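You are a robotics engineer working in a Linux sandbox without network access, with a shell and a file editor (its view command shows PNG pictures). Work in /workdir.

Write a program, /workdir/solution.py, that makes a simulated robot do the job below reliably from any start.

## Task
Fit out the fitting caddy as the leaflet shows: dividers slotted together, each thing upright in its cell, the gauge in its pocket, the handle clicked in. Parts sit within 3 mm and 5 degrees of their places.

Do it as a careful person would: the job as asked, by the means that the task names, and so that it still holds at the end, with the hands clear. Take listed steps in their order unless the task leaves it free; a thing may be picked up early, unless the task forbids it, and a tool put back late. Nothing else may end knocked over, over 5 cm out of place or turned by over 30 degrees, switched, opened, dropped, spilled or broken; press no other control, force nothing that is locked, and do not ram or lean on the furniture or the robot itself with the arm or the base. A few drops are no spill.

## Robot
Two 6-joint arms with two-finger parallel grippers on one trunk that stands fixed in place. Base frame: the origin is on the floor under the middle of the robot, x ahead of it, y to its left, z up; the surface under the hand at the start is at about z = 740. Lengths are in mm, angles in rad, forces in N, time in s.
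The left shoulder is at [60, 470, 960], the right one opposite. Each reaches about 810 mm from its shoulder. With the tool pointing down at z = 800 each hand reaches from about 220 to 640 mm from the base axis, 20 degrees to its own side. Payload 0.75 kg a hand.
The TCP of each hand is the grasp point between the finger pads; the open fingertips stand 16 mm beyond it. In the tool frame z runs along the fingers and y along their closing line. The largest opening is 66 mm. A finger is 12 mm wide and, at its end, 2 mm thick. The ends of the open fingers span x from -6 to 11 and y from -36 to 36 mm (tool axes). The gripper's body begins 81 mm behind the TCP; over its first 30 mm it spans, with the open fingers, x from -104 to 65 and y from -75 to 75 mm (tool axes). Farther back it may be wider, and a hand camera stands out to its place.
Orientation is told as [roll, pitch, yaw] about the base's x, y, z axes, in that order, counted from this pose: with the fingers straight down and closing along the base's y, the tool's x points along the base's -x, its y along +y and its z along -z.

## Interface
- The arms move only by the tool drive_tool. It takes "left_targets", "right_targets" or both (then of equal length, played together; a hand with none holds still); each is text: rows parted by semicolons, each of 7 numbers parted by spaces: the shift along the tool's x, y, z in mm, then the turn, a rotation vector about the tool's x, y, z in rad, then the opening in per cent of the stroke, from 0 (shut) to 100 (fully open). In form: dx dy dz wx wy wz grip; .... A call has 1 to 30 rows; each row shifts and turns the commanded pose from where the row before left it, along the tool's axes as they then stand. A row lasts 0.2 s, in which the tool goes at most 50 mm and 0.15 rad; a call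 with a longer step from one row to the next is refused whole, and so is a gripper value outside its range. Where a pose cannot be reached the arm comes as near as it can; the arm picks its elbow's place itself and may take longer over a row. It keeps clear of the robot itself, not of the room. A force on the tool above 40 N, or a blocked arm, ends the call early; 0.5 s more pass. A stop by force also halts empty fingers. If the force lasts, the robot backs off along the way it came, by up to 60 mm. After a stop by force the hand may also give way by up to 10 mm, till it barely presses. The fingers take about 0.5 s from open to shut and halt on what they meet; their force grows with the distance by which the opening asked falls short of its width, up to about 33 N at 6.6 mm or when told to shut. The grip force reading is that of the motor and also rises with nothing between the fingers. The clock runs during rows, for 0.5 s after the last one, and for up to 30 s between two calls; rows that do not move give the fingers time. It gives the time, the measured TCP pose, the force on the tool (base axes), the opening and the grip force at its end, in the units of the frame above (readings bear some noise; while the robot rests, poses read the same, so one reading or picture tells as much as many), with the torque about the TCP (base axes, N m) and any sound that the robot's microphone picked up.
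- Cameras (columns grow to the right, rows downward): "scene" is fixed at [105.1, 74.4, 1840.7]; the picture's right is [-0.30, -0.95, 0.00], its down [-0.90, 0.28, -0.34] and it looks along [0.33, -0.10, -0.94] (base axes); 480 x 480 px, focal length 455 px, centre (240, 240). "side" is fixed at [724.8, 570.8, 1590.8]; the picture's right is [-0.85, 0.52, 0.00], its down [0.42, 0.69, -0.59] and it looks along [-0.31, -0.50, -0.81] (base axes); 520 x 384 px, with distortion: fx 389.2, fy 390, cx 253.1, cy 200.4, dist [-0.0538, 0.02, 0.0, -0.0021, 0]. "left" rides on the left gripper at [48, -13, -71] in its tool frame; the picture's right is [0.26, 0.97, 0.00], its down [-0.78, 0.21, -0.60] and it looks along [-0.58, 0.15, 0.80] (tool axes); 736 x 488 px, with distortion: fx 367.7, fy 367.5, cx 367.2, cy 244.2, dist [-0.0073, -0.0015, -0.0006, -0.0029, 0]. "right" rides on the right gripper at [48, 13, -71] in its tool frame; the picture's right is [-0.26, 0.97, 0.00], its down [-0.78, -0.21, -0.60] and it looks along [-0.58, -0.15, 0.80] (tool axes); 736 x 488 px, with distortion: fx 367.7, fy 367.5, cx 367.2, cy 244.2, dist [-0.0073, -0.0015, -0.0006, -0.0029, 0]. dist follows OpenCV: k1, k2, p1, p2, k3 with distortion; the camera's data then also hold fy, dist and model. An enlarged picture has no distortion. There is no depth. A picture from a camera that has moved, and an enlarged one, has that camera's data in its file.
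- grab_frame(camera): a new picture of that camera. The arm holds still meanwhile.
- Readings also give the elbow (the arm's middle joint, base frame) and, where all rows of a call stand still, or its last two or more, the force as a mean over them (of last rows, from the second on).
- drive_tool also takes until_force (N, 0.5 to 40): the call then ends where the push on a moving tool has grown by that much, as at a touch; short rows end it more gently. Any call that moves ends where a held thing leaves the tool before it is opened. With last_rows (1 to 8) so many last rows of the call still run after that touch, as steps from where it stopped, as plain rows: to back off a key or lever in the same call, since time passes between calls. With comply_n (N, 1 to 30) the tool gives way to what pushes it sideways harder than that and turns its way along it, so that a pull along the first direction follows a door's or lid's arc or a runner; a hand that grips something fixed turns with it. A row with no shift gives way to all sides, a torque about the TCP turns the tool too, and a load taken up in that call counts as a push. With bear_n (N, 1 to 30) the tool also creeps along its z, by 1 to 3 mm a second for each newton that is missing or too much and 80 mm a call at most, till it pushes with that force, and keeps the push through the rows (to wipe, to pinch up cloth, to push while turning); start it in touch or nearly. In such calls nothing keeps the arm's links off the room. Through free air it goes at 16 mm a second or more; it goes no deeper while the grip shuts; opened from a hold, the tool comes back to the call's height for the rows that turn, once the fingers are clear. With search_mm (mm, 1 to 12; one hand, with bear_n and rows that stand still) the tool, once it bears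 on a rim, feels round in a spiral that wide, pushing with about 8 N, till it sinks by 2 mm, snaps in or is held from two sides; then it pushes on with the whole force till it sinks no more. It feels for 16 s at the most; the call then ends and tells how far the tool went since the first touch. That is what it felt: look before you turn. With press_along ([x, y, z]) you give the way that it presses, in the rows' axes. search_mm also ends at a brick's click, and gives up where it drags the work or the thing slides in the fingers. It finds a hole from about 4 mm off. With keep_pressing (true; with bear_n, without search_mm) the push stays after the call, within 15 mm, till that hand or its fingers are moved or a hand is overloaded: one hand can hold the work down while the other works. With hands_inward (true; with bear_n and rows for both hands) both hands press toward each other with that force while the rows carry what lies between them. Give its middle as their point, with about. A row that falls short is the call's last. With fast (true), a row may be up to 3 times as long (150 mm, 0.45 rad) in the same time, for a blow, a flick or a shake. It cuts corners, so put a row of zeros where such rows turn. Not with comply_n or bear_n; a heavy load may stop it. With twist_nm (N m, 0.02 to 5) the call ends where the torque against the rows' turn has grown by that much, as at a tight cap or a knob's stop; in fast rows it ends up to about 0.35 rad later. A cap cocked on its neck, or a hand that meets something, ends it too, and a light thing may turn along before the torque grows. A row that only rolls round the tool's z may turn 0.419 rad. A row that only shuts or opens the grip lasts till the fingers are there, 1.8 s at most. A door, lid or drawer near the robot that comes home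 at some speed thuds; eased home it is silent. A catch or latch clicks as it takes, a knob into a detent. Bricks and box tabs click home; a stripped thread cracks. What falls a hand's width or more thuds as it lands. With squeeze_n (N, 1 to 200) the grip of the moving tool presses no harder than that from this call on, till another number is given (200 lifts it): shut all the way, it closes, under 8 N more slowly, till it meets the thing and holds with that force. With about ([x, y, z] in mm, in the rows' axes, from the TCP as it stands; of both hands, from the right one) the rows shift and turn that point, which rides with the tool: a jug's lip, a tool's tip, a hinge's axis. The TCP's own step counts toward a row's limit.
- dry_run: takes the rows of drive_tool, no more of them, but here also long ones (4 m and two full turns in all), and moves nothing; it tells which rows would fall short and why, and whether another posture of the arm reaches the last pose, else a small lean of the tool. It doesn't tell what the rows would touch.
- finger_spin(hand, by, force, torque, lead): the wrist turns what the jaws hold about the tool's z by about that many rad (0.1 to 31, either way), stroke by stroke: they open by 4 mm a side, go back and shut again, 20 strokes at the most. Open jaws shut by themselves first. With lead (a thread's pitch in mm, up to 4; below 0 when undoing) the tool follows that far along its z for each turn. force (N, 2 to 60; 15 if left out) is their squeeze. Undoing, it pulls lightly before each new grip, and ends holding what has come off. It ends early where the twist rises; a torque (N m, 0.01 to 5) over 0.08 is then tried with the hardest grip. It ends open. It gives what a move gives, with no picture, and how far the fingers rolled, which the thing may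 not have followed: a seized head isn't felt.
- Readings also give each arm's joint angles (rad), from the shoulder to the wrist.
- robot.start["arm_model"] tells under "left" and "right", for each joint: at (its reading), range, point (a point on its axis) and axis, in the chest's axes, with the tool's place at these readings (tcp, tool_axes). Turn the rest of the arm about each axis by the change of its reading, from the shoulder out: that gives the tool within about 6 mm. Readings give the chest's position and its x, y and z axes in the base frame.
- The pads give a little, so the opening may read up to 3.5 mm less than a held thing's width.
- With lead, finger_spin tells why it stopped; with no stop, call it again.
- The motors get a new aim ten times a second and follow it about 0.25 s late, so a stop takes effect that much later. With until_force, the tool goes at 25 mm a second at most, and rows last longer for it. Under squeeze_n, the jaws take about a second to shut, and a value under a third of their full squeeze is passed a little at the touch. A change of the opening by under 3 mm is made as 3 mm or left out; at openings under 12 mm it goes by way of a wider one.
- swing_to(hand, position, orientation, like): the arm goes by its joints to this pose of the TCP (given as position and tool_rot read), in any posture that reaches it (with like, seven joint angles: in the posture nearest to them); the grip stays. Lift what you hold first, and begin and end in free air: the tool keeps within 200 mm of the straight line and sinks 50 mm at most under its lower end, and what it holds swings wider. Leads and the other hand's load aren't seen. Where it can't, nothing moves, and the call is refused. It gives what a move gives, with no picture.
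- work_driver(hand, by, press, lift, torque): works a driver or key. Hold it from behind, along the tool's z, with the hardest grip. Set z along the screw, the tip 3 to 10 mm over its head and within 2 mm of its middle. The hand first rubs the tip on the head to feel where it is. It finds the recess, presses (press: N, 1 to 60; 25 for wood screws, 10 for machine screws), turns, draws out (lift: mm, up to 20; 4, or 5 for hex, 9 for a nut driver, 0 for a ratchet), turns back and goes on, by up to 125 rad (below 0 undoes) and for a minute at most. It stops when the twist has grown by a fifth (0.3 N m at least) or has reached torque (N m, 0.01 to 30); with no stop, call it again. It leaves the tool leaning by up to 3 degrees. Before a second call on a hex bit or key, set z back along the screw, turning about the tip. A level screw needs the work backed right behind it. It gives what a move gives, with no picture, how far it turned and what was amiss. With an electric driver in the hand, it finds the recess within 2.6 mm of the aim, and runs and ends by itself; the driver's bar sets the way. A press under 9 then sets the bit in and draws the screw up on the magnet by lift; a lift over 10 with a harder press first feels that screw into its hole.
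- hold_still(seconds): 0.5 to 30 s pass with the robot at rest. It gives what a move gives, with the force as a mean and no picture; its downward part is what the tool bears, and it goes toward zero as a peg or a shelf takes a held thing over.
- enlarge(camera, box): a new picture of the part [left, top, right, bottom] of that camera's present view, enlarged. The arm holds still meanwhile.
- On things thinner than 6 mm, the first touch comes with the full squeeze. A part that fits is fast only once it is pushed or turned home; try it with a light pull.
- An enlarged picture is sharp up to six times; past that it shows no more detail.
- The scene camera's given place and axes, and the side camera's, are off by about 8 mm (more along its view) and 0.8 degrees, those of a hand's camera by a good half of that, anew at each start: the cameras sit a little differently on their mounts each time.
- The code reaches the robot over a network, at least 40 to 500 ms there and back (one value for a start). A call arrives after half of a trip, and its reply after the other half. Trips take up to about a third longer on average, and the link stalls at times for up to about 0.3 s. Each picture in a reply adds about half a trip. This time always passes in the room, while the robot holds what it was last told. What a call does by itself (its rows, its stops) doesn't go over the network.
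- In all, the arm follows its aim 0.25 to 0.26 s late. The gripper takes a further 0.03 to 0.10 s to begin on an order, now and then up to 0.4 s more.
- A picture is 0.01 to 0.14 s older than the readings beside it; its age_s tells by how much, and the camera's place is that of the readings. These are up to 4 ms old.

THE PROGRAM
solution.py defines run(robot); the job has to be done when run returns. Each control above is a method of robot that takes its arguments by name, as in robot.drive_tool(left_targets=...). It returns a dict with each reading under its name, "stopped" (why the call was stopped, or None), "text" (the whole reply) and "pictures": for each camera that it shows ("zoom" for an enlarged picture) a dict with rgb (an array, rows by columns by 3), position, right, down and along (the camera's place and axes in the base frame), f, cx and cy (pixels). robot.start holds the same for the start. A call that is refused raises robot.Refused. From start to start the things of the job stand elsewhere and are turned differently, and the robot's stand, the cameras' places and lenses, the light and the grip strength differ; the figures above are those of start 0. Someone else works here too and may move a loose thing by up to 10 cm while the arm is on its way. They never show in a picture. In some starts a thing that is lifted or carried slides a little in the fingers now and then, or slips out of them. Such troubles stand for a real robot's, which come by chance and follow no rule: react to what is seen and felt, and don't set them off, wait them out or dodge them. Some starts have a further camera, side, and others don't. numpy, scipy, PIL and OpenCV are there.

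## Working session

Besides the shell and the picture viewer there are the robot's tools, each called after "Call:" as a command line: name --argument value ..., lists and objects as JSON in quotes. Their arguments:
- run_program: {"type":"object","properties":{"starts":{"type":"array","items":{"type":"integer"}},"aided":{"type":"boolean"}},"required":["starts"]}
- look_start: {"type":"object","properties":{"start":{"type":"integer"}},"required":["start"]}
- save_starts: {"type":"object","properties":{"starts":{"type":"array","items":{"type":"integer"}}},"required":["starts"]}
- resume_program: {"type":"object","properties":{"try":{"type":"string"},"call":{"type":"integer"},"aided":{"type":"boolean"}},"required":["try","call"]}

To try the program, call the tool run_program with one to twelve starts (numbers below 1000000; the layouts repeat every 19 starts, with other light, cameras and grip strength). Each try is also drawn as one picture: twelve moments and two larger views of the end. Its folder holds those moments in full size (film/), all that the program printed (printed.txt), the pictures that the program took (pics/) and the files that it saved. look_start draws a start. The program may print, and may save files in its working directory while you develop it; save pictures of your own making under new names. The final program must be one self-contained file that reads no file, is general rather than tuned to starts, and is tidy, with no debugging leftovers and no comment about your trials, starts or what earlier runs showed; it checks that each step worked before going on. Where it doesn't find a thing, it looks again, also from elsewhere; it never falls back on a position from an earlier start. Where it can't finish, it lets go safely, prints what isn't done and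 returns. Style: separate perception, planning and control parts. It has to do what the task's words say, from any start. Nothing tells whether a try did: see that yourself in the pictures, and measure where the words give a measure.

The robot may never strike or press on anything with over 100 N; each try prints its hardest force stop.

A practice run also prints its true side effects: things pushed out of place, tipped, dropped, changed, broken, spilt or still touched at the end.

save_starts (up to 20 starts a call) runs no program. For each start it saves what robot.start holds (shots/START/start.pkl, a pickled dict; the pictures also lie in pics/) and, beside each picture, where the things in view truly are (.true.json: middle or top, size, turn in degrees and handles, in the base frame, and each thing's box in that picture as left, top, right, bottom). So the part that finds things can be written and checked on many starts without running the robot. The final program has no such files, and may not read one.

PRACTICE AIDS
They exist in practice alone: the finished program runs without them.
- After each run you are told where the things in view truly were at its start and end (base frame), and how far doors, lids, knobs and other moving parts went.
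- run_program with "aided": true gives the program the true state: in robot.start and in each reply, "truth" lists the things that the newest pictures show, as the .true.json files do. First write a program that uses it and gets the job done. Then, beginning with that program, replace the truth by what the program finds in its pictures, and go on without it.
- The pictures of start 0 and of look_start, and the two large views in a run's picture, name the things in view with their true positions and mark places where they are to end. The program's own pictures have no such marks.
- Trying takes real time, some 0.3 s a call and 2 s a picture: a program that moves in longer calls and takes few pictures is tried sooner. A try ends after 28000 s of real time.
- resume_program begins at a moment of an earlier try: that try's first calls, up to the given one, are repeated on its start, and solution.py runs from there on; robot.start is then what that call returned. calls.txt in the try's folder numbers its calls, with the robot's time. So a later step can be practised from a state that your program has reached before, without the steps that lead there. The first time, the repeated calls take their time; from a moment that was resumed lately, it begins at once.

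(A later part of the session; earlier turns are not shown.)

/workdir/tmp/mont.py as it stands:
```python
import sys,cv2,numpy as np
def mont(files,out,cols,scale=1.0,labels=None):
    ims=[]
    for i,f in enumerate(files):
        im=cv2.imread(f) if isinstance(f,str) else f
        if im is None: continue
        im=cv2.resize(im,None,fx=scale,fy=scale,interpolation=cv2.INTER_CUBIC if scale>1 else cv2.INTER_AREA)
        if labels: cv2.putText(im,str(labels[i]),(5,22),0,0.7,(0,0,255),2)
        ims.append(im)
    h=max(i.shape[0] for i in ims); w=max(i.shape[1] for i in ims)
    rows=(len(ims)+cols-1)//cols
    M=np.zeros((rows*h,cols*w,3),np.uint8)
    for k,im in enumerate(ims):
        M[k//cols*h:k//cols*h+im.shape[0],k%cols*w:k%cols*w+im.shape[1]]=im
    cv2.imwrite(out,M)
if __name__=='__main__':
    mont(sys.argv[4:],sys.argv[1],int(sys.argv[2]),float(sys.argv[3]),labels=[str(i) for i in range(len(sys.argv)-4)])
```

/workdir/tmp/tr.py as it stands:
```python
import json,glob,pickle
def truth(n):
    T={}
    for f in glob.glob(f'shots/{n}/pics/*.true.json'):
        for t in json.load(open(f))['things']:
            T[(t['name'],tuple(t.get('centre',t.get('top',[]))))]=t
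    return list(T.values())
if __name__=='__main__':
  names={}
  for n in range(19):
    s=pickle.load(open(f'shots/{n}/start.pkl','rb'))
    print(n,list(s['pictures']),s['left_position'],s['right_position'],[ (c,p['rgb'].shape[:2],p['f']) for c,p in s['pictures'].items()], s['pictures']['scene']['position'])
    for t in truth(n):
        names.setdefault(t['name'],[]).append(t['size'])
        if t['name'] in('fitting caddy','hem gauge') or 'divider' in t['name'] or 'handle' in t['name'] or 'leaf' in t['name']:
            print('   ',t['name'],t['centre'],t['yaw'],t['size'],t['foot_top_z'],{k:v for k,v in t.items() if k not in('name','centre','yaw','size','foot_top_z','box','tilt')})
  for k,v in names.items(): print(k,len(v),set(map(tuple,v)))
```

```bash
cd /workdir; cat > tmp/k0.py <<'E'
import numpy as np,pickle,re,sys
sys.path.insert(0,'tmp')
from tr import truth
np.set_printoptions(precision=3,suppress=True,linewidth=200)
from scipy.spatial.transform import Rotation as Rot
for n in range(19):
    s=pickle.load(open(f'shots/{n}/start.pkl','rb'))
    m=s['arm_model']['left'];P=np.array(m['point']);m2=s['arm_model']['right'];P2=np.array(m2['point'])
    T=truth(n);c=[t for t in T if t['name']=='fitting caddy'][0]
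    a=np.radians(c['yaw']);u=np.array([np.cos(a),np.sin(a)]);v=np.array([-u[1],u[0]]);C=np.array(c['centre'][:2])
    SL=P[1,:2];SR=P2[1,:2]
    cells=[C+u*i+v*j for i in(-78,-26,26,78) for j in(-52,0,52)]
    dl=[np.linalg.norm(x-SL) for x in cells];dr=[np.linalg.norm(x-SR) for x in cells]
    th=[np.linalg.norm(np.array(t['centre'][:2])-SR) for t in T if t['size'][2]>40]
    dv=[np.linalg.norm(np.array(t['centre'][:2])-SL) for t in T if t['size'][1]<5]
    print(n,P[1],s['chest position'],'L %.1f %.1f %.1f'%(np.linalg.norm(P[3]-P[1]),np.linalg.norm(P[5]-P[3]),np.linalg.norm(m['tcp']-P[5])),'caddy L %d R %d'%(np.linalg.norm(C-SL),np.linalg.norm(C-SR)),'cells L %d-%d R %d-%d best %d'%(min(dl),max(dl),min(dr),max(dr),max(np.minimum(dl,dr))),'things %d-%d'%(min(th),max(th)),'div %d-%d'%(min(dv),max(dv)))
E
python3 tmp/k0.py
```

```text
0 [ 60. 470.   0.] [-0.2, 0.1, 960.1] L 305.9 300.0 199.7 caddy L 575 R 559 cells L 482-669 R 465-652 best 585 things 303-594 div 284-483
1 [ 60. 470.   0.] [0.1, 0.0, 959.9] L 305.9 299.9 199.7 caddy L 543 R 619 cells L 451-637 R 526-713 best 598 things 321-622 div 446-642
2 [ 60. 470.   0.] [0.0, 0.1, 960.0] L 305.8 300.0 199.7 caddy L 541 R 635 cells L 447-634 R 543-727 best 623 things 280-656 div 306-510
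3 [ 60. 470.   0.] [-0.0, -0.0, 960.2] L 305.8 300.0 199.7 caddy L 550 R 671 cells L 456-643 R 579-764 best 643 things 323-633 div 363-556
4 [ 60. 470.   0.] [0.0, -0.0, 959.9] L 305.9 300.0 199.7 caddy L 464 R 661 cells L 371-557 R 568-754 best 557 things 398-614 div 251-460
5 [ 60. 470.   0.] [-0.1, -0.0, 959.7] L 305.9 300.0 199.7 caddy L 624 R 642 cells L 533-716 R 549-736 best 656 things 327-654 div 442-610
6 [ 60. 470.   0.] [0.1, -0.0, 959.9] L 305.9 300.0 199.7 caddy L 539 R 667 cells L 447-632 R 573-761 best 632 things 284-590 div 366-572
7 [ 60. 470.   0.] [0.1, -0.0, 959.8] L 305.8 300.0 199.7 caddy L 489 R 699 cells L 400-580 R 606-792 best 580 things 200-597 div 353-558
8 [ 60. 470.   0.] [0.1, 0.1, 960.2] L 305.9 299.9 199.7 caddy L 618 R 595 cells L 525-711 R 502-688 best 634 things 375-626 div 362-489
9 [ 60. 470.   0.] [0.1, -0.1, 960.0] L 305.8 300.1 199.7 caddy L 502 R 687 cells L 411-593 R 593-780 best 593 things 289-659 div 301-499
10 [ 60. 470.   0.] [0.0, -0.0, 960.0] L 305.9 300.0 199.7 caddy L 552 R 644 cells L 460-645 R 551-738 best 615 things 325-540 div 418-580
11 [ 60. 470.   0.] [0.1, -0.0, 960.2] L 305.8 300.0 199.7 caddy L 505 R 680 cells L 413-598 R 586-773 best 598 things 221-556 div 251-457
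12 [ 60. 470.   0.] [0.0, -0.2, 960.0] L 305.8 300.0 199.7 caddy L 529 R 652 cells L 436-623 R 558-745 best 623 things 262-652 div 381-558
13 [ 60. 470.   0.] [-0.0, 0.1, 959.9] L 305.8 300.0 199.7 caddy L 591 R 621 cells L 499-684 R 527-714 best 633 things 317-556 div 356-561
14 [ 60. 470.   0.] [-0.1, -0.1, 960.0] L 305.9 299.9 199.8 caddy L 574 R 670 cells L 482-667 R 576-763 best 648 things 256-607 div 399-604
15 [ 60. 470.   0.] [-0.1, -0.1, 959.9] L 305.9 300.0 199.7 caddy L 537 R 694 cells L 450-626 R 601-788 best 626 things 263-637 div 442-651
16 [ 60. 470.   0.] [0.1, -0.0, 960.1] L 305.8 300.0 199.7 caddy L 517 R 671 cells L 425-610 R 577-764 best 610 things 314-580 div 333-531
17 [ 60. 470.   0.] [0.1, 0.1, 960.0] L 305.8 300.0 199.7 caddy L 508 R 627 cells L 418-598 R 537-718 best 575 things 256-544 div 363-532
18 [ 60. 470.   0.] [0.2, 0.0, 960.0] L 305.9 300.0 199.7 caddy L 461 R 691 cells L 370-552 R 598-784 best 552 things 251-650 div 398-607
```

```bash
cd /workdir; python3 tmp/mont.py tmp/a.png 3 0.9 runs/004_start5/pics/*_left.png runs/004_start5/film/0[58]*; ls runs/004_start5/pics/
```

```text
000_left.json
000_left.png
000_right.json
000_right.png
000_scene.json
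000_scene.png
000_side.json
000_side.png
105_left.json
105_left.png
```

```bash
mkdir -p /workdir/lib; cd /workdir; cat > lib/base.py <<'E'
import numpy as np, cv2, pickle, time
from scipy.spatial.transform import Rotation as Rot
np.set_printoptions(precision=3,suppress=True,linewidth=200)
DOWN=np.diag([-1.,1,-1])
def expm(w): return cv2.Rodrigues(np.asarray(w,float).reshape(3,1))[0]
def logm(R): return Rot.from_matrix(R).as_rotvec()
def rx(a): return expm([a,0,0])
def ry(a): return expm([0,a,0])
def rz(a): return expm([0,0,a])
def pose(R=np.eye(3),p=(0,0,0)):
    T=np.eye(4);T[:3,:3]=R;T[:3,3]=p;return T
def inv(T): return pose(T[:3,:3].T,-T[:3,:3].T@T[:3,3])
def apply(T,P): return np.asarray(P,float)@T[:3,:3].T+T[:3,3]
def rpy(r): return rz(r[2])@ry(r[1])@rx(r[0])@DOWN
def ortho(M):
    U,_,V=np.linalg.svd(M);return U@V
def read_pose(r,h): return pose(rpy(r[h+'_tool_rot']),r[h+'_position'])
class Kin:
    def __init__(s,start,h):
        m=start['arm_model'][h];s.use=[0,1,3,4,5,6]
        c=np.array([0,0,960.])
        s.at=np.array(m['at'])[s.use];s.rng=np.array(m['range'])[s.use]
        s.pt=np.array(m['point'])[s.use]+c;a=np.array(m['axis'])[s.use];s.ax=a/np.linalg.norm(a,axis=1)[:,None]
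        s.T0=pose(ortho(np.array(m['tool_axes']).T),np.array(m['tcp'])+c)
    def fk(s,q,jac=False):
        T=np.eye(4);A=[];P=[]
        for i in range(6):
            A.append(T[:3,:3]@s.ax[i]);P.append(apply(T,s.pt[i]))
            R=expm(s.ax[i]*(q[i]-s.at[i]));T=T@pose(R,s.pt[i]-R@s.pt[i])
        T=T@s.T0
        if not jac: return T
        A=np.array(A);P=np.array(P)
        return T,np.vstack([np.cross(A,T[:3,3]-P).T,A.T])
    def ik(s,T,q,n=60):
        q=np.array(q,float);W=np.array([1,1,1,200,200,200.])
        for _ in range(n):
            F,J=s.fk(q,True)
            e=np.r_[T[:3,3]-F[:3,3],logm(T[:3,:3]@F[:3,:3].T)]*W
            if np.abs(e).max()<0.003: break
            J=J*W[:,None]
            d=np.linalg.solve(J.T@J+np.eye(6)*(1+0.1*e@e),J.T@e)
            q=np.clip(q+d*min(1,0.4/np.abs(d).max()),s.rng[:,0],s.rng[:,1])
        return q,np.abs(e).max()
E
cat > tmp/f0.py <<'E'
import sys;sys.path.insert(0,'lib')
from base import *
import re
s=pickle.load(open('shots/5/start.pkl','rb'));K=Kin(s,'left')
pq=None
for l in open('runs/004_start5/printed.txt'):
    m=re.match(r'(\S*) ?(\S*) ?cmd \[(.*?)\] err \[(.*?)\] \[(.*?)\] \[(.*?)\] \[(.*?)\]',l)
    if not m or '-350' in l: continue
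    p=np.array(m[3].split(),float);e=np.array(m[4].split(),float);er=np.radians(np.array(m[5].split(),float));q=np.array(eval(m[6]))[K.use]
    R=DOWN
    if m[1].startswith('rot'): R=expm(np.eye(3)[int(m[1][3])]*np.radians(float(m[2])))@DOWN
    qc,_=K.ik(pose(R,p),q);qm,_=K.ik(pose(expm(er)@R,p+e),q)
    if pq is not None and m[1] in('ax0','ax1','ax2','rot1'):
        print(m[1],'dcmd',' '.join('%4.0f'%v for v in (qc-pq)*1000),'| err',' '.join('%5.1f'%v for v in (q-qc)*1000),'| fk',(K.fk(q)[:3,3]-p-e).round(1))
    pq=qc
E
python3 tmp/f0.py
```

```text
ax0 dcmd   -1    5  -10   -0    5   -1 | err   4.9   0.8  -7.0   1.5   8.1   5.9 | fk [-0.2 -0.1  0.1]
ax0 dcmd   -1    5  -10   -0    5   -1 | err   6.2   5.6 -13.0   1.5  11.3   5.2 | fk [-0.8 -0.4 -0.2]
ax0 dcmd   -1    5  -10   -0    5   -1 | err   3.5   5.3 -14.8   1.5  12.4   4.4 | fk [ 0.4  0.4 -0.1]
ax0 dcmd   -1    5  -10   -0    5   -1 | err   2.8   6.9 -21.4   1.5  15.4   3.7 | fk [0.3 0.1 0.4]
ax0 dcmd   -3   11  -22   -0   10   -3 | err   2.3   6.5 -17.6   1.5  14.0   3.2 | fk [-0.1  0.5 -0.3]
ax0 dcmd   -3   12  -23   -0   11   -3 | err   4.8   8.6 -22.5   1.5  16.8   3.7 | fk [ 0.   0.  -0.2]
ax0 dcmd   -5   26  -51    0   25   -5 | err   2.8   8.1 -21.2   1.5  17.0   3.7 | fk [-0.2  0.2  0.3]
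ax0 dcmd    1   -7   14   -0   -7    1 | err   1.5  17.1 -36.8   1.5  24.6   2.5 | fk [-0.3  0.3 -0.5]
ax0 dcmd    1   -7   13   -0   -6    1 | err   0.3  21.8 -37.8   1.5  23.9   1.2 | fk [ 0.  -0.   0.5]
ax0 dcmd    1   -6   13    0   -6    1 | err  -1.0  28.3 -45.4   1.5  29.0  -0.0 | fk [-0.   0.3  0.2]
ax0 dcmd    1   -6   12    0   -6    1 | err  -2.2  34.6 -50.5   1.5  30.8  -1.3 | fk [0.  0.1 0.2]
ax0 dcmd    3  -12   23    0  -11    3 | err  -4.7  42.5 -34.6   1.5  23.0  -3.8 | fk [0.1 0.1 0.4]
ax0 dcmd    3  -11   22    0  -10    3 | err  -4.2  43.9 -37.4   1.5  24.4  -3.3 | fk [ 0.1  0.5 -0.3]
ax0 dcmd    5  -21   40    0  -19    5 | err  -3.3  32.9 -19.7   1.5  15.7  -4.4 | fk [-0.1  0.   0.7]
ax0 dcmd    5  -19   37    0  -18    5 | err  -3.5  30.3 -13.6   1.5  12.3  -2.5 | fk [-0.1 -0.   0.3]
ax0 dcmd   -5   19  -37   -0   18   -5 | err   1.7  12.9  -4.7   1.5   8.7   2.6 | fk [-0.1  0.1 -0.6]
ax1 dcmd   -1   -5   10   -0   -5   -1 | err   2.9  18.3 -16.0   1.5  13.6   3.8 | fk [-0.1  0.1 -0.8]
ax1 dcmd   -1   -5   10   -0   -5   -1 | err   4.0  21.5 -26.0   1.5  18.3   5.0 | fk [0.1 0.4 0.2]
ax1 dcmd   -1   -5   10   -0   -5   -1 | err   3.2  26.7 -20.8   1.5  15.0   4.2 | fk [0.5 0.4 0.2]
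ax1 dcmd   -1   -5   10   -0   -5   -1 | err   2.4  31.7 -28.4   1.5  19.6   3.4 | fk [ 0.1  0.8 -0.4]
ax1 dcmd   -2  -10   19   -0   -9   -2 | err   3.8  39.5 -31.0   1.5  19.4   2.8 | fk [-0.2 -0.1  0.3]
ax1 dcmd   -2   -9   18   -0   -8   -2 | err   4.3  33.0 -18.0   1.5  13.9   3.2 | fk [ 0.3  0.1 -0.1]
ax1 dcmd   -5  -18   34   -0  -16   -5 | err   4.1  36.1 -24.1   1.5  17.9   3.1 | fk [-0.3  0.3 -0.2]
ax1 dcmd    1    4   -8    0    4    1 | err   2.9  31.7 -15.8   2.5  12.0   1.9 | fk [-0.4 -0.5 -0.4]
ax1 dcmd    1    4   -8    0    4    1 | err   1.7  27.2 -14.3   2.5  11.0   0.7 | fk [-0.3 -0.3 -0.7]
ax1 dcmd    1    5   -9    0    4    1 | err   0.5  22.6 -17.7   2.5  13.0  -0.6 | fk [-0.6 -0.4 -0.6]
ax1 dcmd    1    5   -9    0    4    1 | err  -0.7  18.0 -25.0   2.5  16.9  -1.8 | fk [-0.4 -0.5 -0.5]
ax1 dcmd    2    9  -18    0    8    2 | err  -3.2   8.5 -19.0   2.5  15.4  -2.2 | fk [-0.3 -0.  -0.4]
ax1 dcmd    2   10  -19    0    9    2 | err  -2.6   6.7 -16.4   2.5  12.6  -3.6 | fk [-0.2  0.1 -0.1]
ax1 dcmd    5   21  -40    0   19    5 | err  -2.3   6.9 -19.7   2.5  15.7  -2.4 | fk [-0.5 -0.2 -0. ]
ax1 dcmd    5   23  -44    0   21    5 | err  -3.1  12.2 -31.2   2.5  20.9  -2.1 | fk [ 0.   0.2 -0.2]
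ax1 dcmd   -5  -23   44   -0  -21   -5 | err   1.7  32.9 -32.7   2.5  20.7   2.6 | fk [ 0.3 -0.   0.6]
ax2 dcmd   -0    0   -3    0    3    0 | err   1.7  32.8 -25.3   2.5  17.3   2.6 | fk [-0.1  0.2  0.3]
ax2 dcmd   -0    0   -4    0    3    0 | err   1.7  32.7 -30.7   2.5  19.9   2.6 | fk [0.1 0.  0.4]
ax2 dcmd   -0    0   -4    0    3    0 | err   1.7  32.6 -27.2   2.5  16.4   2.6 | fk [0.1 0.  0.1]
ax2 dcmd   -0    0   -4    0    3    0 | err   1.7  32.5 -25.5   2.5  16.0   2.6 | fk [-0.   0.1 -0.3]
ax2 dcmd   -0    0   -7    0    7    0 | err   1.7  32.1 -28.1   2.5  17.9   2.6 | fk [-0.   0.1 -0.2]
ax2 dcmd   -0    1   -8    0    7    0 | err   1.7  30.6 -29.5   2.5  19.8   2.6 | fk [-0.1  0.1  0.5]
ax2 dcmd   -0    1  -16    0   15    0 | err   1.7  30.2 -34.5   2.5  20.2   2.6 | fk [ 0.1 -0.2 -0.1]
ax2 dcmd    0   -0    4   -0   -4   -0 | err   1.7  29.6 -38.6   2.5  23.9   2.6 | fk [ 0.1 -0.3  0.4]
ax2 dcmd   -0   -0    4   -0   -4   -0 | err   1.7  30.0 -40.6   2.5  24.6   2.6 | fk [ 0.  -0.3  0.3]
ax2 dcmd    0   -0    4   -0   -4   -0 | err   1.7  30.3 -28.6   2.5  17.2   2.6 | fk [ 0.  -0.2 -0. ]
ax2 dcmd   -0   -0    4   -0   -4   -0 | err   1.7  30.6 -32.5   2.5  20.8   2.6 | fk [ 0.  -0.2 -0.1]
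ax2 dcmd   -0   -1    8   -0   -7   -0 | err   1.7  31.1 -37.1   2.5  24.9   2.6 | fk [-0.2  0.2 -0.4]
ax2 dcmd    0   -0    7   -0   -7   -0 | err   1.7  29.5 -42.6   2.5  27.0   2.6 | fk [-0.1  0.1  0.4]
ax2 dcmd    0   -0   14   -0  -14   -0 | err   1.7  29.9 -46.7   2.5  26.7   2.6 | fk [ 0.1 -0.2  0.5]
ax2 dcmd    0   -0   13   -0  -13   -0 | err   1.7  29.9 -46.1   2.5  27.1   2.6 | fk [-0.1 -0.2  0.1]
ax2 dcmd    0    0  -13    0   13    0 | err   1.7  29.9 -32.7   2.5  22.7   2.6 | fk [-0.2 -0.1  0.3]
rot1 dcmd   -2    9  -17    6   14   -2 | err  -1.1   5.0 -15.7   2.1  10.6  -2.3 | fk [-0.4 -0.2 -0.3]
rot1 dcmd   -2    9  -18    6   14   -2 | err   1.1   6.7 -19.9   3.7  13.2  -0.4 | fk [-0.3  0.  -0.2]
rot1 dcmd   -4   20  -38   13   30   -3 | err   5.5   8.9 -24.1   0.1  15.2   3.0 | fk [-0.6 -0.4  0.5]
rot1 dcmd   -4   22  -42   13   32   -3 | err   3.9   1.0  -8.3  -1.6   2.1   1.7 | fk [-0.3 -0.   0.3]
rot1 dcmd   -4   25  -48   13   35   -2 | err   1.2  -2.9  -4.7   2.7   2.2   0.5 | fk [0.2 0.6 0.6]
rot1 dcmd    2  -13   25   -6  -18    1 | err  -1.0  12.0 -31.4   9.1  20.1  -0.3 | fk [ 0.4  0.5 -0.1]
rot1 dcmd    2  -12   23   -6  -17    1 | err  -3.1  35.0 -52.3   8.4  32.1  -1.3 | fk [ 0.2  0.9 -0.2]
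rot1 dcmd    4  -22   42  -13  -32    3 | err  -3.5  35.9 -24.1   5.1  17.2  -4.0 | fk [-0.3 -0.1  0.1]
rot1 dcmd    4  -20   38  -13  -30    3 | err  -2.9  46.7 -42.9   7.7  27.2  -4.4 | fk [-0.4 -0.2 -0.3]
rot1 dcmd    4  -18   35  -13  -29    4 | err  -3.3  43.9 -37.7   6.5  24.7  -6.4 | fk [-0.7 -0.3  0.5]
rot1 dcmd    9  -33   63  -26  -54   10 | err  -5.3  31.7 -14.6  11.3  10.3  -5.2 | fk [ 0.1  0.3 -0.3]
rot1 dcmd   -9   33  -63   26   54  -10 | err   3.7   1.9 -11.7  -0.5   7.7   4.6 | fk [-0.3  0.3  0.1]
```

```bash
cd /workdir; cat >> lib/base.py <<'E'
def tool_rot(R):
    return Rot.from_matrix(R@DOWN).as_euler('xyz')
class Cam:
    def __init__(s,p):
        s.rgb=p.get('rgb');s.T=pose(ortho(np.array([p['right'],p['down'],p['along']]).T),p['position'])
        s.fx=p['f'];s.fy=p.get('fy',p['f']);s.cx=p['cx'];s.cy=p['cy'];s.dist=np.array(p.get('dist',np.zeros(5)),float)
    def pix(s,Pc):
        x=Pc[...,0]/Pc[...,2];y=Pc[...,1]/Pc[...,2];k1,k2,p1,p2,k3=s.dist;r=x*x+y*y
        g=1+r*(k1+r*(k2+r*k3))
        return np.stack([s.fx*(x*g+2*p1*x*y+p2*(r+2*x*x))+s.cx-.5,s.fy*(y*g+p1*(r+2*y*y)+2*p2*x*y)+s.cy-.5],-1)
    def project(s,P): return s.pix(apply(inv(s.T),P))
    def ray(s,uv):
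        uv=np.asarray(uv,float).reshape(-1,1,2)+.5
        n=cv2.undistortPoints(uv,np.array([[s.fx,0,s.cx],[0,s.fy,s.cy],[0,0,1]]),s.dist)[:,0]
        return np.c_[n,np.ones(len(n))]@s.T[:3,:3].T
    def on_plane(s,uv,z):
        d=s.ray(uv);return s.T[:3,3]+d*((z-s.T[2,3])/d[:,2:3])
def load_pic(path):
    import json
    p=json.load(open(path[:-4]+'.json'));p['rgb']=cv2.imread(path)[...,::-1].copy();return p
class Arm:
    def __init__(s,robot,h,log):
        s.r=robot;s.h=h;s.last=robot.start;s.K=Kin(robot.start,h);s.log=log
        s.T=read_pose(robot.start,h);s.g=100
    def q(s): return np.array(s.last[s.h+'_joint angles'])[s.K.use]
    def swing(s,T):
        r=s.r.swing_to(hand=s.h,position=[float(v) for v in T[:3,3]],orientation=[float(v) for v in tool_rot(T[:3,:3])],like=s.last[s.h+'_joint angles'])
        s.T=T.copy();s.last=r;s.log.append(('swing',s.h,T,r));return r
    def go(s,T,step=40,extra=0,g=None,tag=None,**kw):
        if g is not None: s.g=g
        D=inv(s.T)@T;w=logm(D[:3,:3])
        n=int(max(1,np.ceil(np.linalg.norm(D[:3,3])/step),np.ceil(np.linalg.norm(w)/0.14)))
        rows=[' '.join('%.6f'%v for v in (*(expm(w*k/n).T@D[:3,3]/n),*(w/n),s.g)) for k in range(n)]+['0 0 0 0 0 0 %g'%s.g]*extra
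        r=s.r.drive_tool(**{s.h+'_targets':';'.join(rows)},**kw)
        s.T=T.copy();s.last=r;s.log.append(('go',s.h,T,r))
        M=read_pose(r,s.h)
        if tag is not None or r['stopped']: print(tag,'cmd',T[:3,3].round(1),'err',(M[:3,3]-T[:3,3]).round(1),np.degrees(logm(M[:3,:3]@T[:3,:3].T)).round(2),r[s.h+'_ft_force'],r[s.h+'_finger_gap'],r['stopped'])
        return r
    def pic(s):
        r=s.r.grab_frame(camera=s.h);p=r['pictures'][s.h];s.log.append(('pic',s.h,s.T,s.last,p));return p
def zoom_on(robot,name,cam,P,half,log=None):
    c=Cam(cam);uv=c.project(np.array(P,float));h,w=cam['rgb'].shape[:2]
    hx=half;hy=half*h/w
    x=np.clip(uv[0],hx,w-hx);y=np.clip(uv[1],hy,h-hy)
    p=robot.enlarge(camera=name,box=[int(x-hx),int(y-hy),int(x+hx),int(y+hy)])['pictures']['zoom']
    if log is not None: log.append(('zoom',name,p))
    return p
E
cat > solution.py <<'E'
import sys;sys.path.insert(0,'/workdir/lib')
from base import *
def run(robot):
    LOG=[]
    L=Arm(robot,'left',LOG);R=Arm(robot,'right',LOG)
    r=R.swing(pose(DOWN,[300,-450,1000]));print(r['text'])
    r=L.swing(pose(DOWN,[300,450,1000]))
    print(robot.dry_run(left_targets='0 0 0 0 0 0 100;-500 0 0 0 0 0 100')['text'])
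    C=np.array([388,141,760.])
    zoom_on(robot,'scene',robot.start['pictures']['scene'],C,60,LOG)
    zoom_on(robot,'side',robot.start['pictures']['side'],C,90,LOG)
    def view(tcp,yaw,pitch,zs=()):
        T=pose(rz(np.radians(yaw))@ry(np.radians(pitch))@DOWN,tcp)
        print(L.K.ik(T,L.q())[1])
        L.go(T,tag='v');p=L.pic()
        for P,h in zs: zoom_on(robot,'left',p,P,h,LOG)
    view([330,141,900],0,20)
    view([330,141,830],0,0,[([468,141,776],90),([468,90,776],90)])
    view([380,200,830],-90,0,[([388,27,776],120),([388,17,776],70)])
    view([290,141,840],0,30,[([290,141,770],180),([290,211,770],70),([308,141,776],70)])
    view([388,265,840],0,30,[([388,265,770],70),([414,247,776],70)])
    view([350,141,880],-60,20)
    view([330,380,900],0,10)
    view([420,430,850],-60,10)
    view([420,400,900],-90,10)
    view([450,230,920],-40,0)
    for g in (100,60,30,6,0):
        L.go(L.T,g=g,extra=3,tag='g%d'%g);L.pic()
    pickle.dump(LOG,open('log.pkl','wb'))
E
python3 -c "
import sys;sys.path.insert(0,'tmp')
from tr import truth
for t in truth(18): print(t['name'],t['centre'],t['yaw'])"
```

```text
fitting caddy [383.0, 141.0, 758.0] -92.0
long divider [534.0, 384.0, 760.0] -105.0
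long divider [656.0, 351.0, 760.0] -105.0
short divider [493.0, 395.0, 760.0] -105.0
short divider [574.0, 373.0, 760.0] -105.0
short divider [615.0, 362.0, 760.0] -105.0
hem gauge [453.0, 406.0, 762.0] -105.0
thread reel [405.0, -352.0, 767.0] -29.0
thread reel [290.0, -38.0, 767.0] -10.0
thread reel [610.0, -123.0, 767.0] -92.0
thread reel [556.0, -119.0, 767.0] -101.0
thread reel [508.0, -319.0, 767.0] -88.0
thread reel [533.0, -397.0, 767.0] -107.0
needle case [412.0, -76.0, 768.0] -149.0
button pot [526.0, -231.0, 764.0] 7.0
pincushion [277.0, -343.0, 765.0] 130.0
```

Call:
run_program --starts '[18]'

```text
start 18: the program ran to its end; ended at 54 s after 44 calls; force stops 0; side effects: none; picture: runs/005_start18/film.png
truly, at the start (base frame, mm): fitting caddy middle [383.0, 141.0, 758.0], turned -92.0 degrees; long divider middle [534.0, 384.0, 760.0], turned -105.0 degrees; long divider middle [656.0, 351.0, 760.0], turned -105.0 degrees; short divider middle [493.0, 395.0, 760.0], turned -105.0 degrees; short divider middle [574.0, 373.0, 760.0], turned -105.0 degrees; short divider middle [615.0, 362.0, 760.0], turned -105.0 degrees; hem gauge middle [453.0, 406.0, 762.0], turned -105.0 degrees; thread reel middle [405.0, -352.0, 767.0], turned -29.0 degrees; thread reel middle [290.0, -38.0, 767.0], turned -10.0 degrees; thread reel middle [610.0, -123.0, 767.0], turned -92.0 degrees; thread reel middle [556.0, -119.0, 767.0], turned -101.0 degrees; thread reel middle [508.0, -319.0, 767.0], turned -88.0 degrees; thread reel middle [533.0, -397.0, 767.0], turned -107.0 degrees; needle case middle [412.0, -76.0, 768.0], turned -149.0 degrees; button pot middle [526.0, -231.0, 764.0], turned 7.0 degrees; pincushion middle [277.0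, -343.0, 765.0], turned 130.0 degrees
truly, at the end (base frame, mm): fitting caddy middle [383.0, 141.0, 758.0], turned -92.0 degrees; long divider middle [534.0, 384.0, 760.0], turned -105.0 degrees; long divider middle [656.0, 351.0, 760.0], turned -105.0 degrees; short divider middle [493.0, 395.0, 760.0], turned -105.0 degrees; short divider middle [574.0, 373.0, 760.0], turned -105.0 degrees; short divider middle [615.0, 362.0, 760.0], turned -105.0 degrees; hem gauge middle [453.0, 406.0, 762.0], turned -105.0 degrees; thread reel middle [405.0, -352.0, 767.0], turned -29.0 degrees; thread reel middle [290.0, -38.0, 767.0], turned -10.0 degrees; thread reel middle [610.0, -123.0, 767.0], turned -92.0 degrees; thread reel middle [556.0, -119.0, 767.0], turned -101.0 degrees; thread reel middle [508.0, -319.0, 767.0], turned -88.0 degrees; thread reel middle [533.0, -397.0, 767.0], turned -107.0 degrees; needle case middle [412.0, -76.0, 768.0], turned -149.0 degrees; button pot middle [526.0, -231.0, 764.0], turned 7.0 degrees; pincushion middle [277.0, -343.0, 765.0], turned 130.0 degrees
t: 2.0
left_position: [333.6, 114.3, 1020.5]
left_tool_rot: [0.01, 0.01, -0.003]
left_ft_force: [1.8, -2.2, 1.9]
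left_torque: [0.26, 0.09, 0.02]
left_finger_gap: 66.0
left_grip_force: 0.2
left_joint angles: [0.915, 0.323, 0.0, 1.265, 0.003, 1.569, 0.909]
left_elbow: [153.1, 350.1, 1226.1]
right_position: [299.3, -449.6, 996.2]
right_tool_rot: [0.0, 0.017, 0.002]
right_ft_force: [8.3, 0.8, 2.8]
right_torque: [0.05, 0.3, -0.05]
right_finger_gap: 66.0
right_grip_force: 0.1
right_joint angles: [0.084, -0.356, 0.0, 2.15, 0.002, 1.367, 0.08]
right_elbow: [10.9, -474.0, 1262.0]
chest position: [0.2, 0.0, 960.0]
chest axes: [[1.0, 0.0, 0.0], [0.0, 1.0, 0.0], [0.0, 0.0, 1.0]]
left hand would fall short: row 2 (row 2: the arm is stretched; short by 184.0 mm and 0.0 rad; no clear posture reaches the last pose from here)
4.719154662780056e-05
v cmd [330. 141. 900.] err [-4.1  3.4 -6.3] [ 0.75  0.4  -0.05] [-9.1, 8.2, -0.4] 66.0 None
4.838456922851497e-07
v cmd [330. 141. 830.] err [ -3.4   4.6 -14.6] [1.43 1.49 0.27] [10.1, -9.8, -5.4] 66.0 None
0.0026166924322888778
v cmd [380. 200. 830.] err [ -3.7   2.  -12.5] [ 1.32  1.32 -0.05] [8.3, -7.2, -4.6] 66.0 None
4.1462982437160293e-07
v cmd [290. 141. 840.] err [ 2.7  0.6 -2.5] [ 0.15 -0.32 -0.09] [0.8, -0.4, 3.8] 66.0 None
0.0018964700429364711
v cmd [388. 265. 840.] err [-1.3  2.9 -4.5] [0.34 0.6  0.43] [-11.2, 5.7, 1.0] 66.0 None
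2.7210471711997064e-07
v cmd [350. 141. 880.] err [-2.8  1.5 -6.1] [0.58 0.59 0.15] [-10.1, 10.3, 0.3] 66.0 None
1.1595398602206416e-07
v cmd [330. 380. 900.] err [-2.7 -1.1 -6. ] [ 0.4   1.29 -0.3 ] [10.6, -2.7, -0.9] 66.0 None
2.16071970896476e-07
v cmd [420. 430. 850.] err [-6.7  0.2 -4.3] [0.24 1.24 0.07] [-8.1, 0.8, 2.8] 66.0 None
6.366402203639154e-05
v cmd [420. 400. 900.] err [ -4.9   1.6 -13.7] [0.37 2.14 0.2 ] [2.1, -0.4, -7.1] 66.0 None
6.993699344093329e-07
v cmd [450. 230. 920.] err [-3.9  3.9 -6.8] [ 0.5   0.77 -0.28] [-10.4, 8.4, -2.2] 66.0 None
g100 cmd [450. 230. 920.] err [-3.4  3.4 -6.6] [ 0.43  0.69 -0.28] [-8.2, 6.1, -0.5] 66.0 None
g60 cmd [450. 230. 920.] err [-4.   2.7 -7. ] [ 0.39  1.09 -0.22] [-11.3, 6.0, -1.8] 40.1 None
g30 cmd [450. 230. 920.] err [-3.4  3.2 -6.8] [ 0.53  0.98 -0.22] [-8.8, 5.7, -0.7] 19.9 None
g6 cmd [450. 230. 920.] err [-3.3  3.1 -6.8] [ 0.53  0.98 -0.22] [-2.1, 3.0, 0.8] 4.1 None
g0 cmd [450. 230. 920.] err [-3.2  2.9 -6.9] [ 0.5   0.86 -0.22] [-4.7, 2.8, 0.3] 0.0 None
```

```bash
cd /workdir; ls runs/005_start18/pics/*.png | xargs -n1 basename | tr '\n' ' '; python3 tmp/mont.py tmp/a.png 3 0.9 $(ls runs/005_start18/pics/*.png | tail -n +7 | head -12)
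```

```text
000_left.png 000_right.png 000_scene.png 000_side.png 004_zoom.png 005_zoom.png 008_left.png 011_left.png 012_zoom.png 013_zoom.png 016_left.png 017_zoom.png 018_zoom.png 021_left.png 022_zoom.png 023_zoom.png 024_zoom.png 026_left.png 027_zoom.png 029_zoom.png 031_left.png 034_left.png 036_left.png 039_left.png 041_left.png 044_left.png 046_left.png 049_left.png 051_left.png 053_left.png 
```

View /workdir/tmp/a.png

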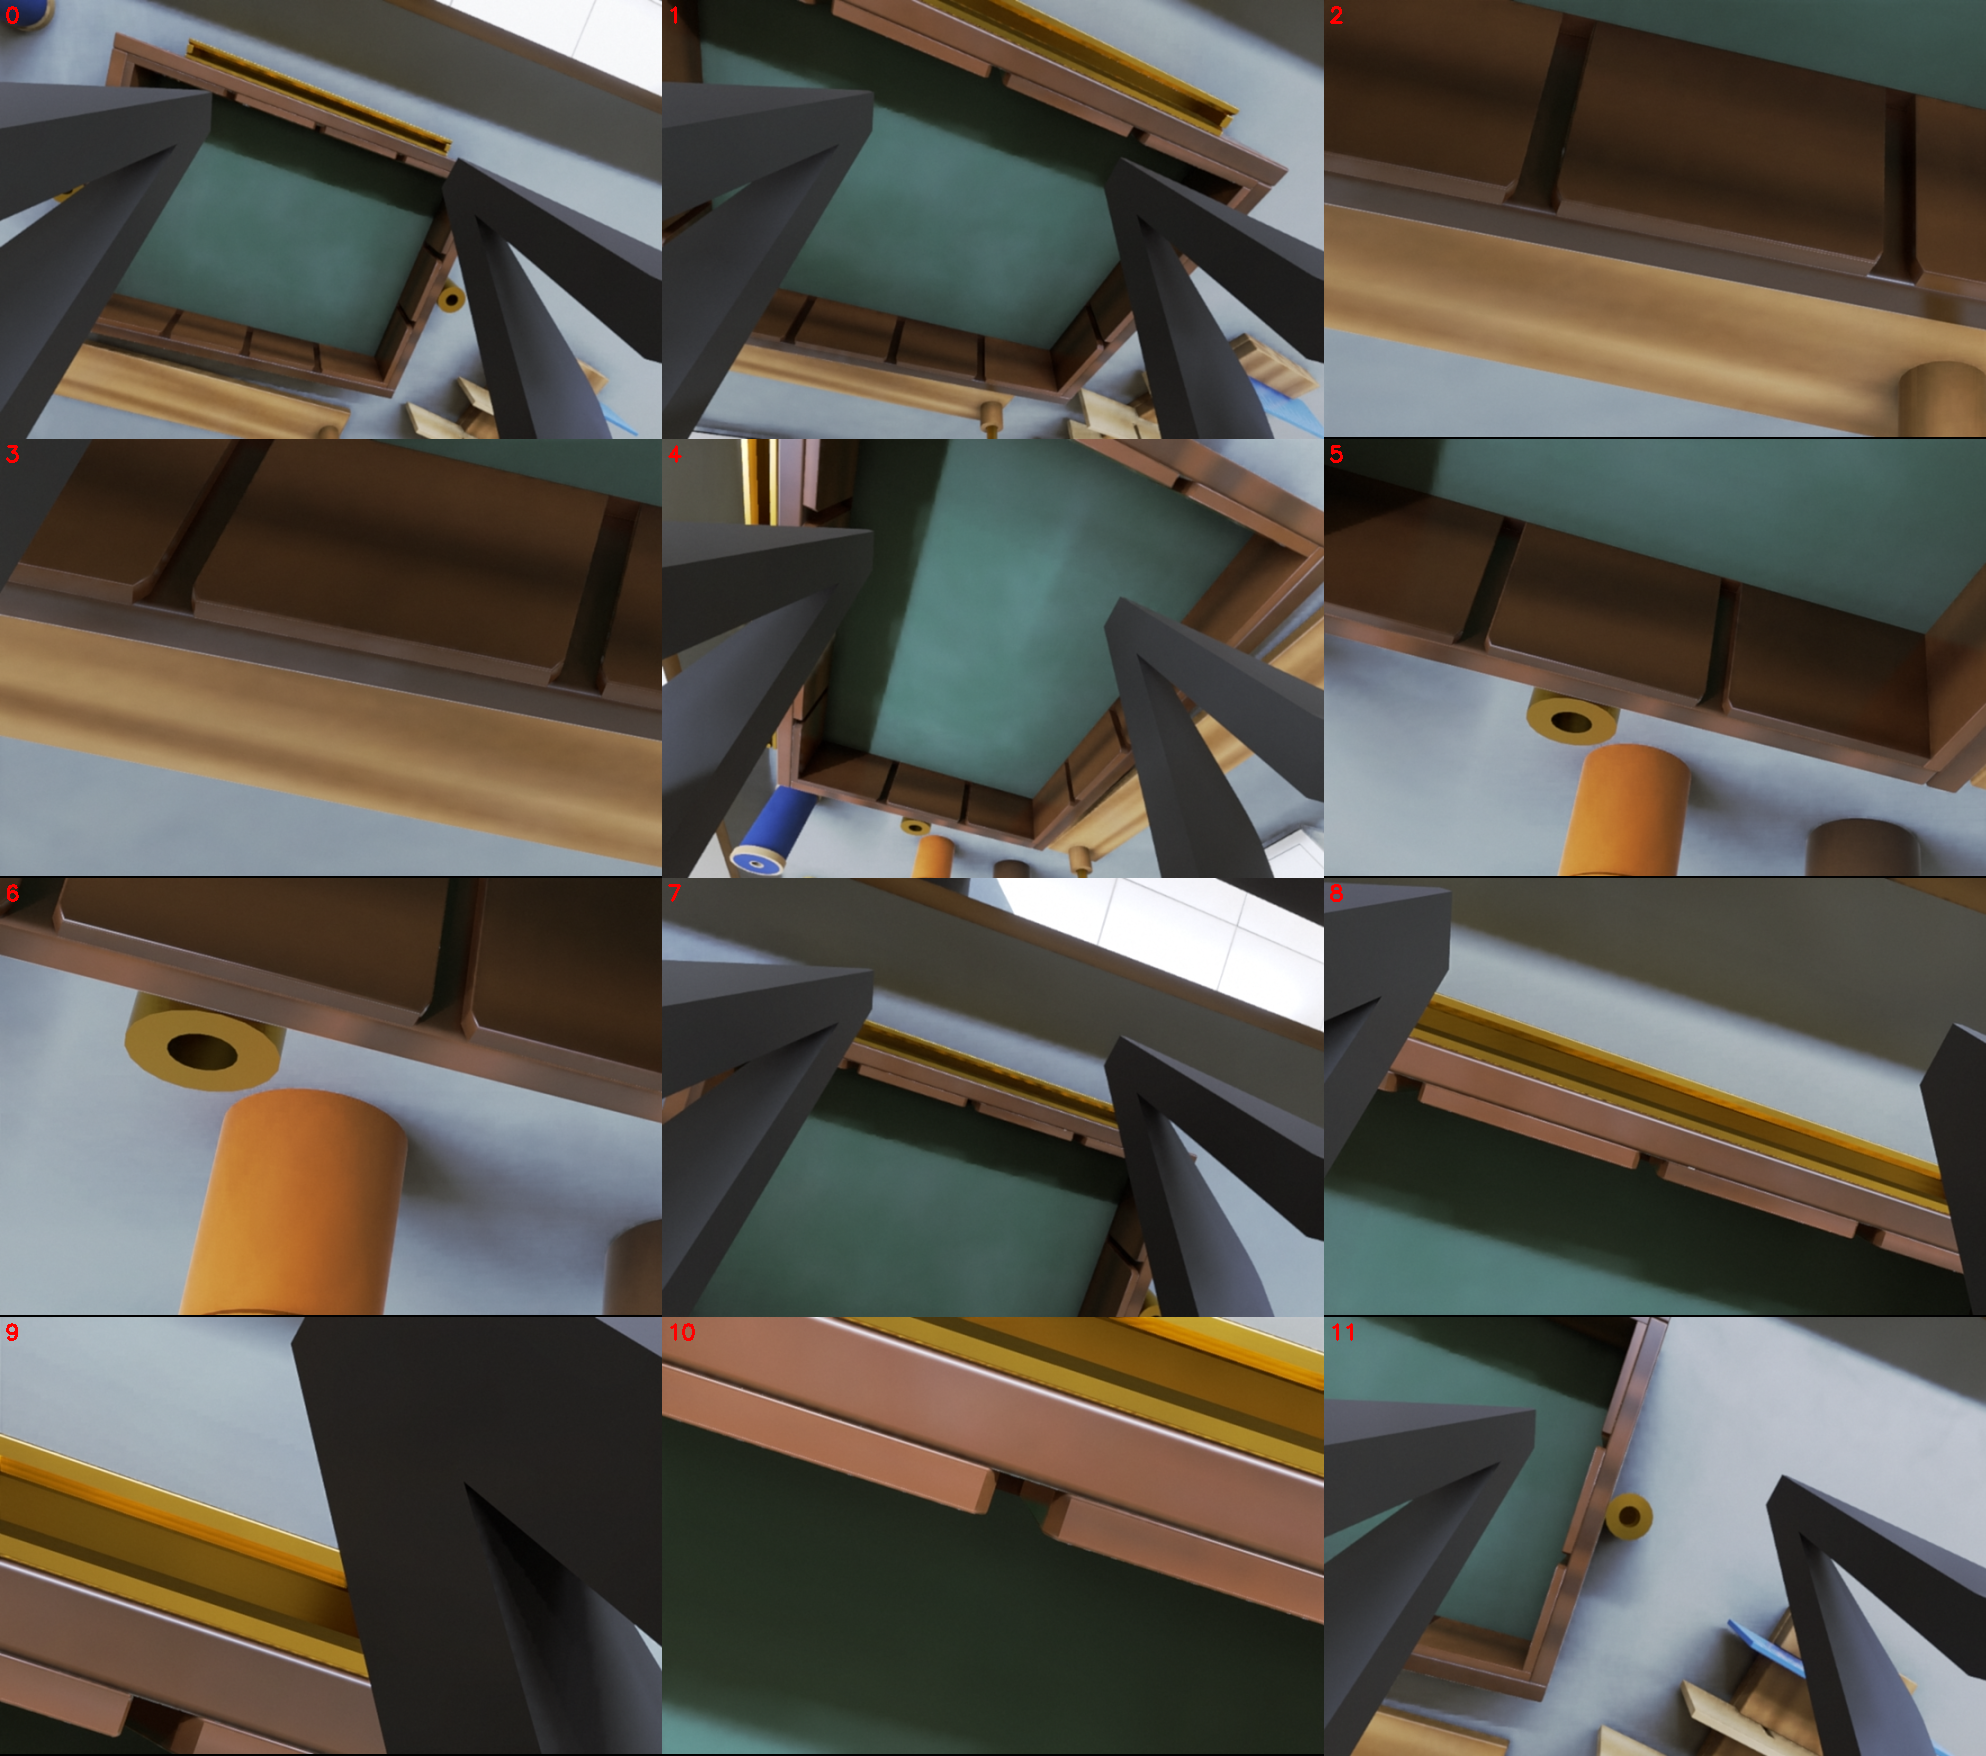

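```bash
cd /workdir; P=runs/005_start18/pics; python3 tmp/mont.py tmp/a.png 3 0.9 $P/{027_zoom,031_left,034_left,036_left,039_left,041_left,046_left,049_left,051_left,004_zoom,005_zoom,053_left}.png
```

```text
(no output)
```

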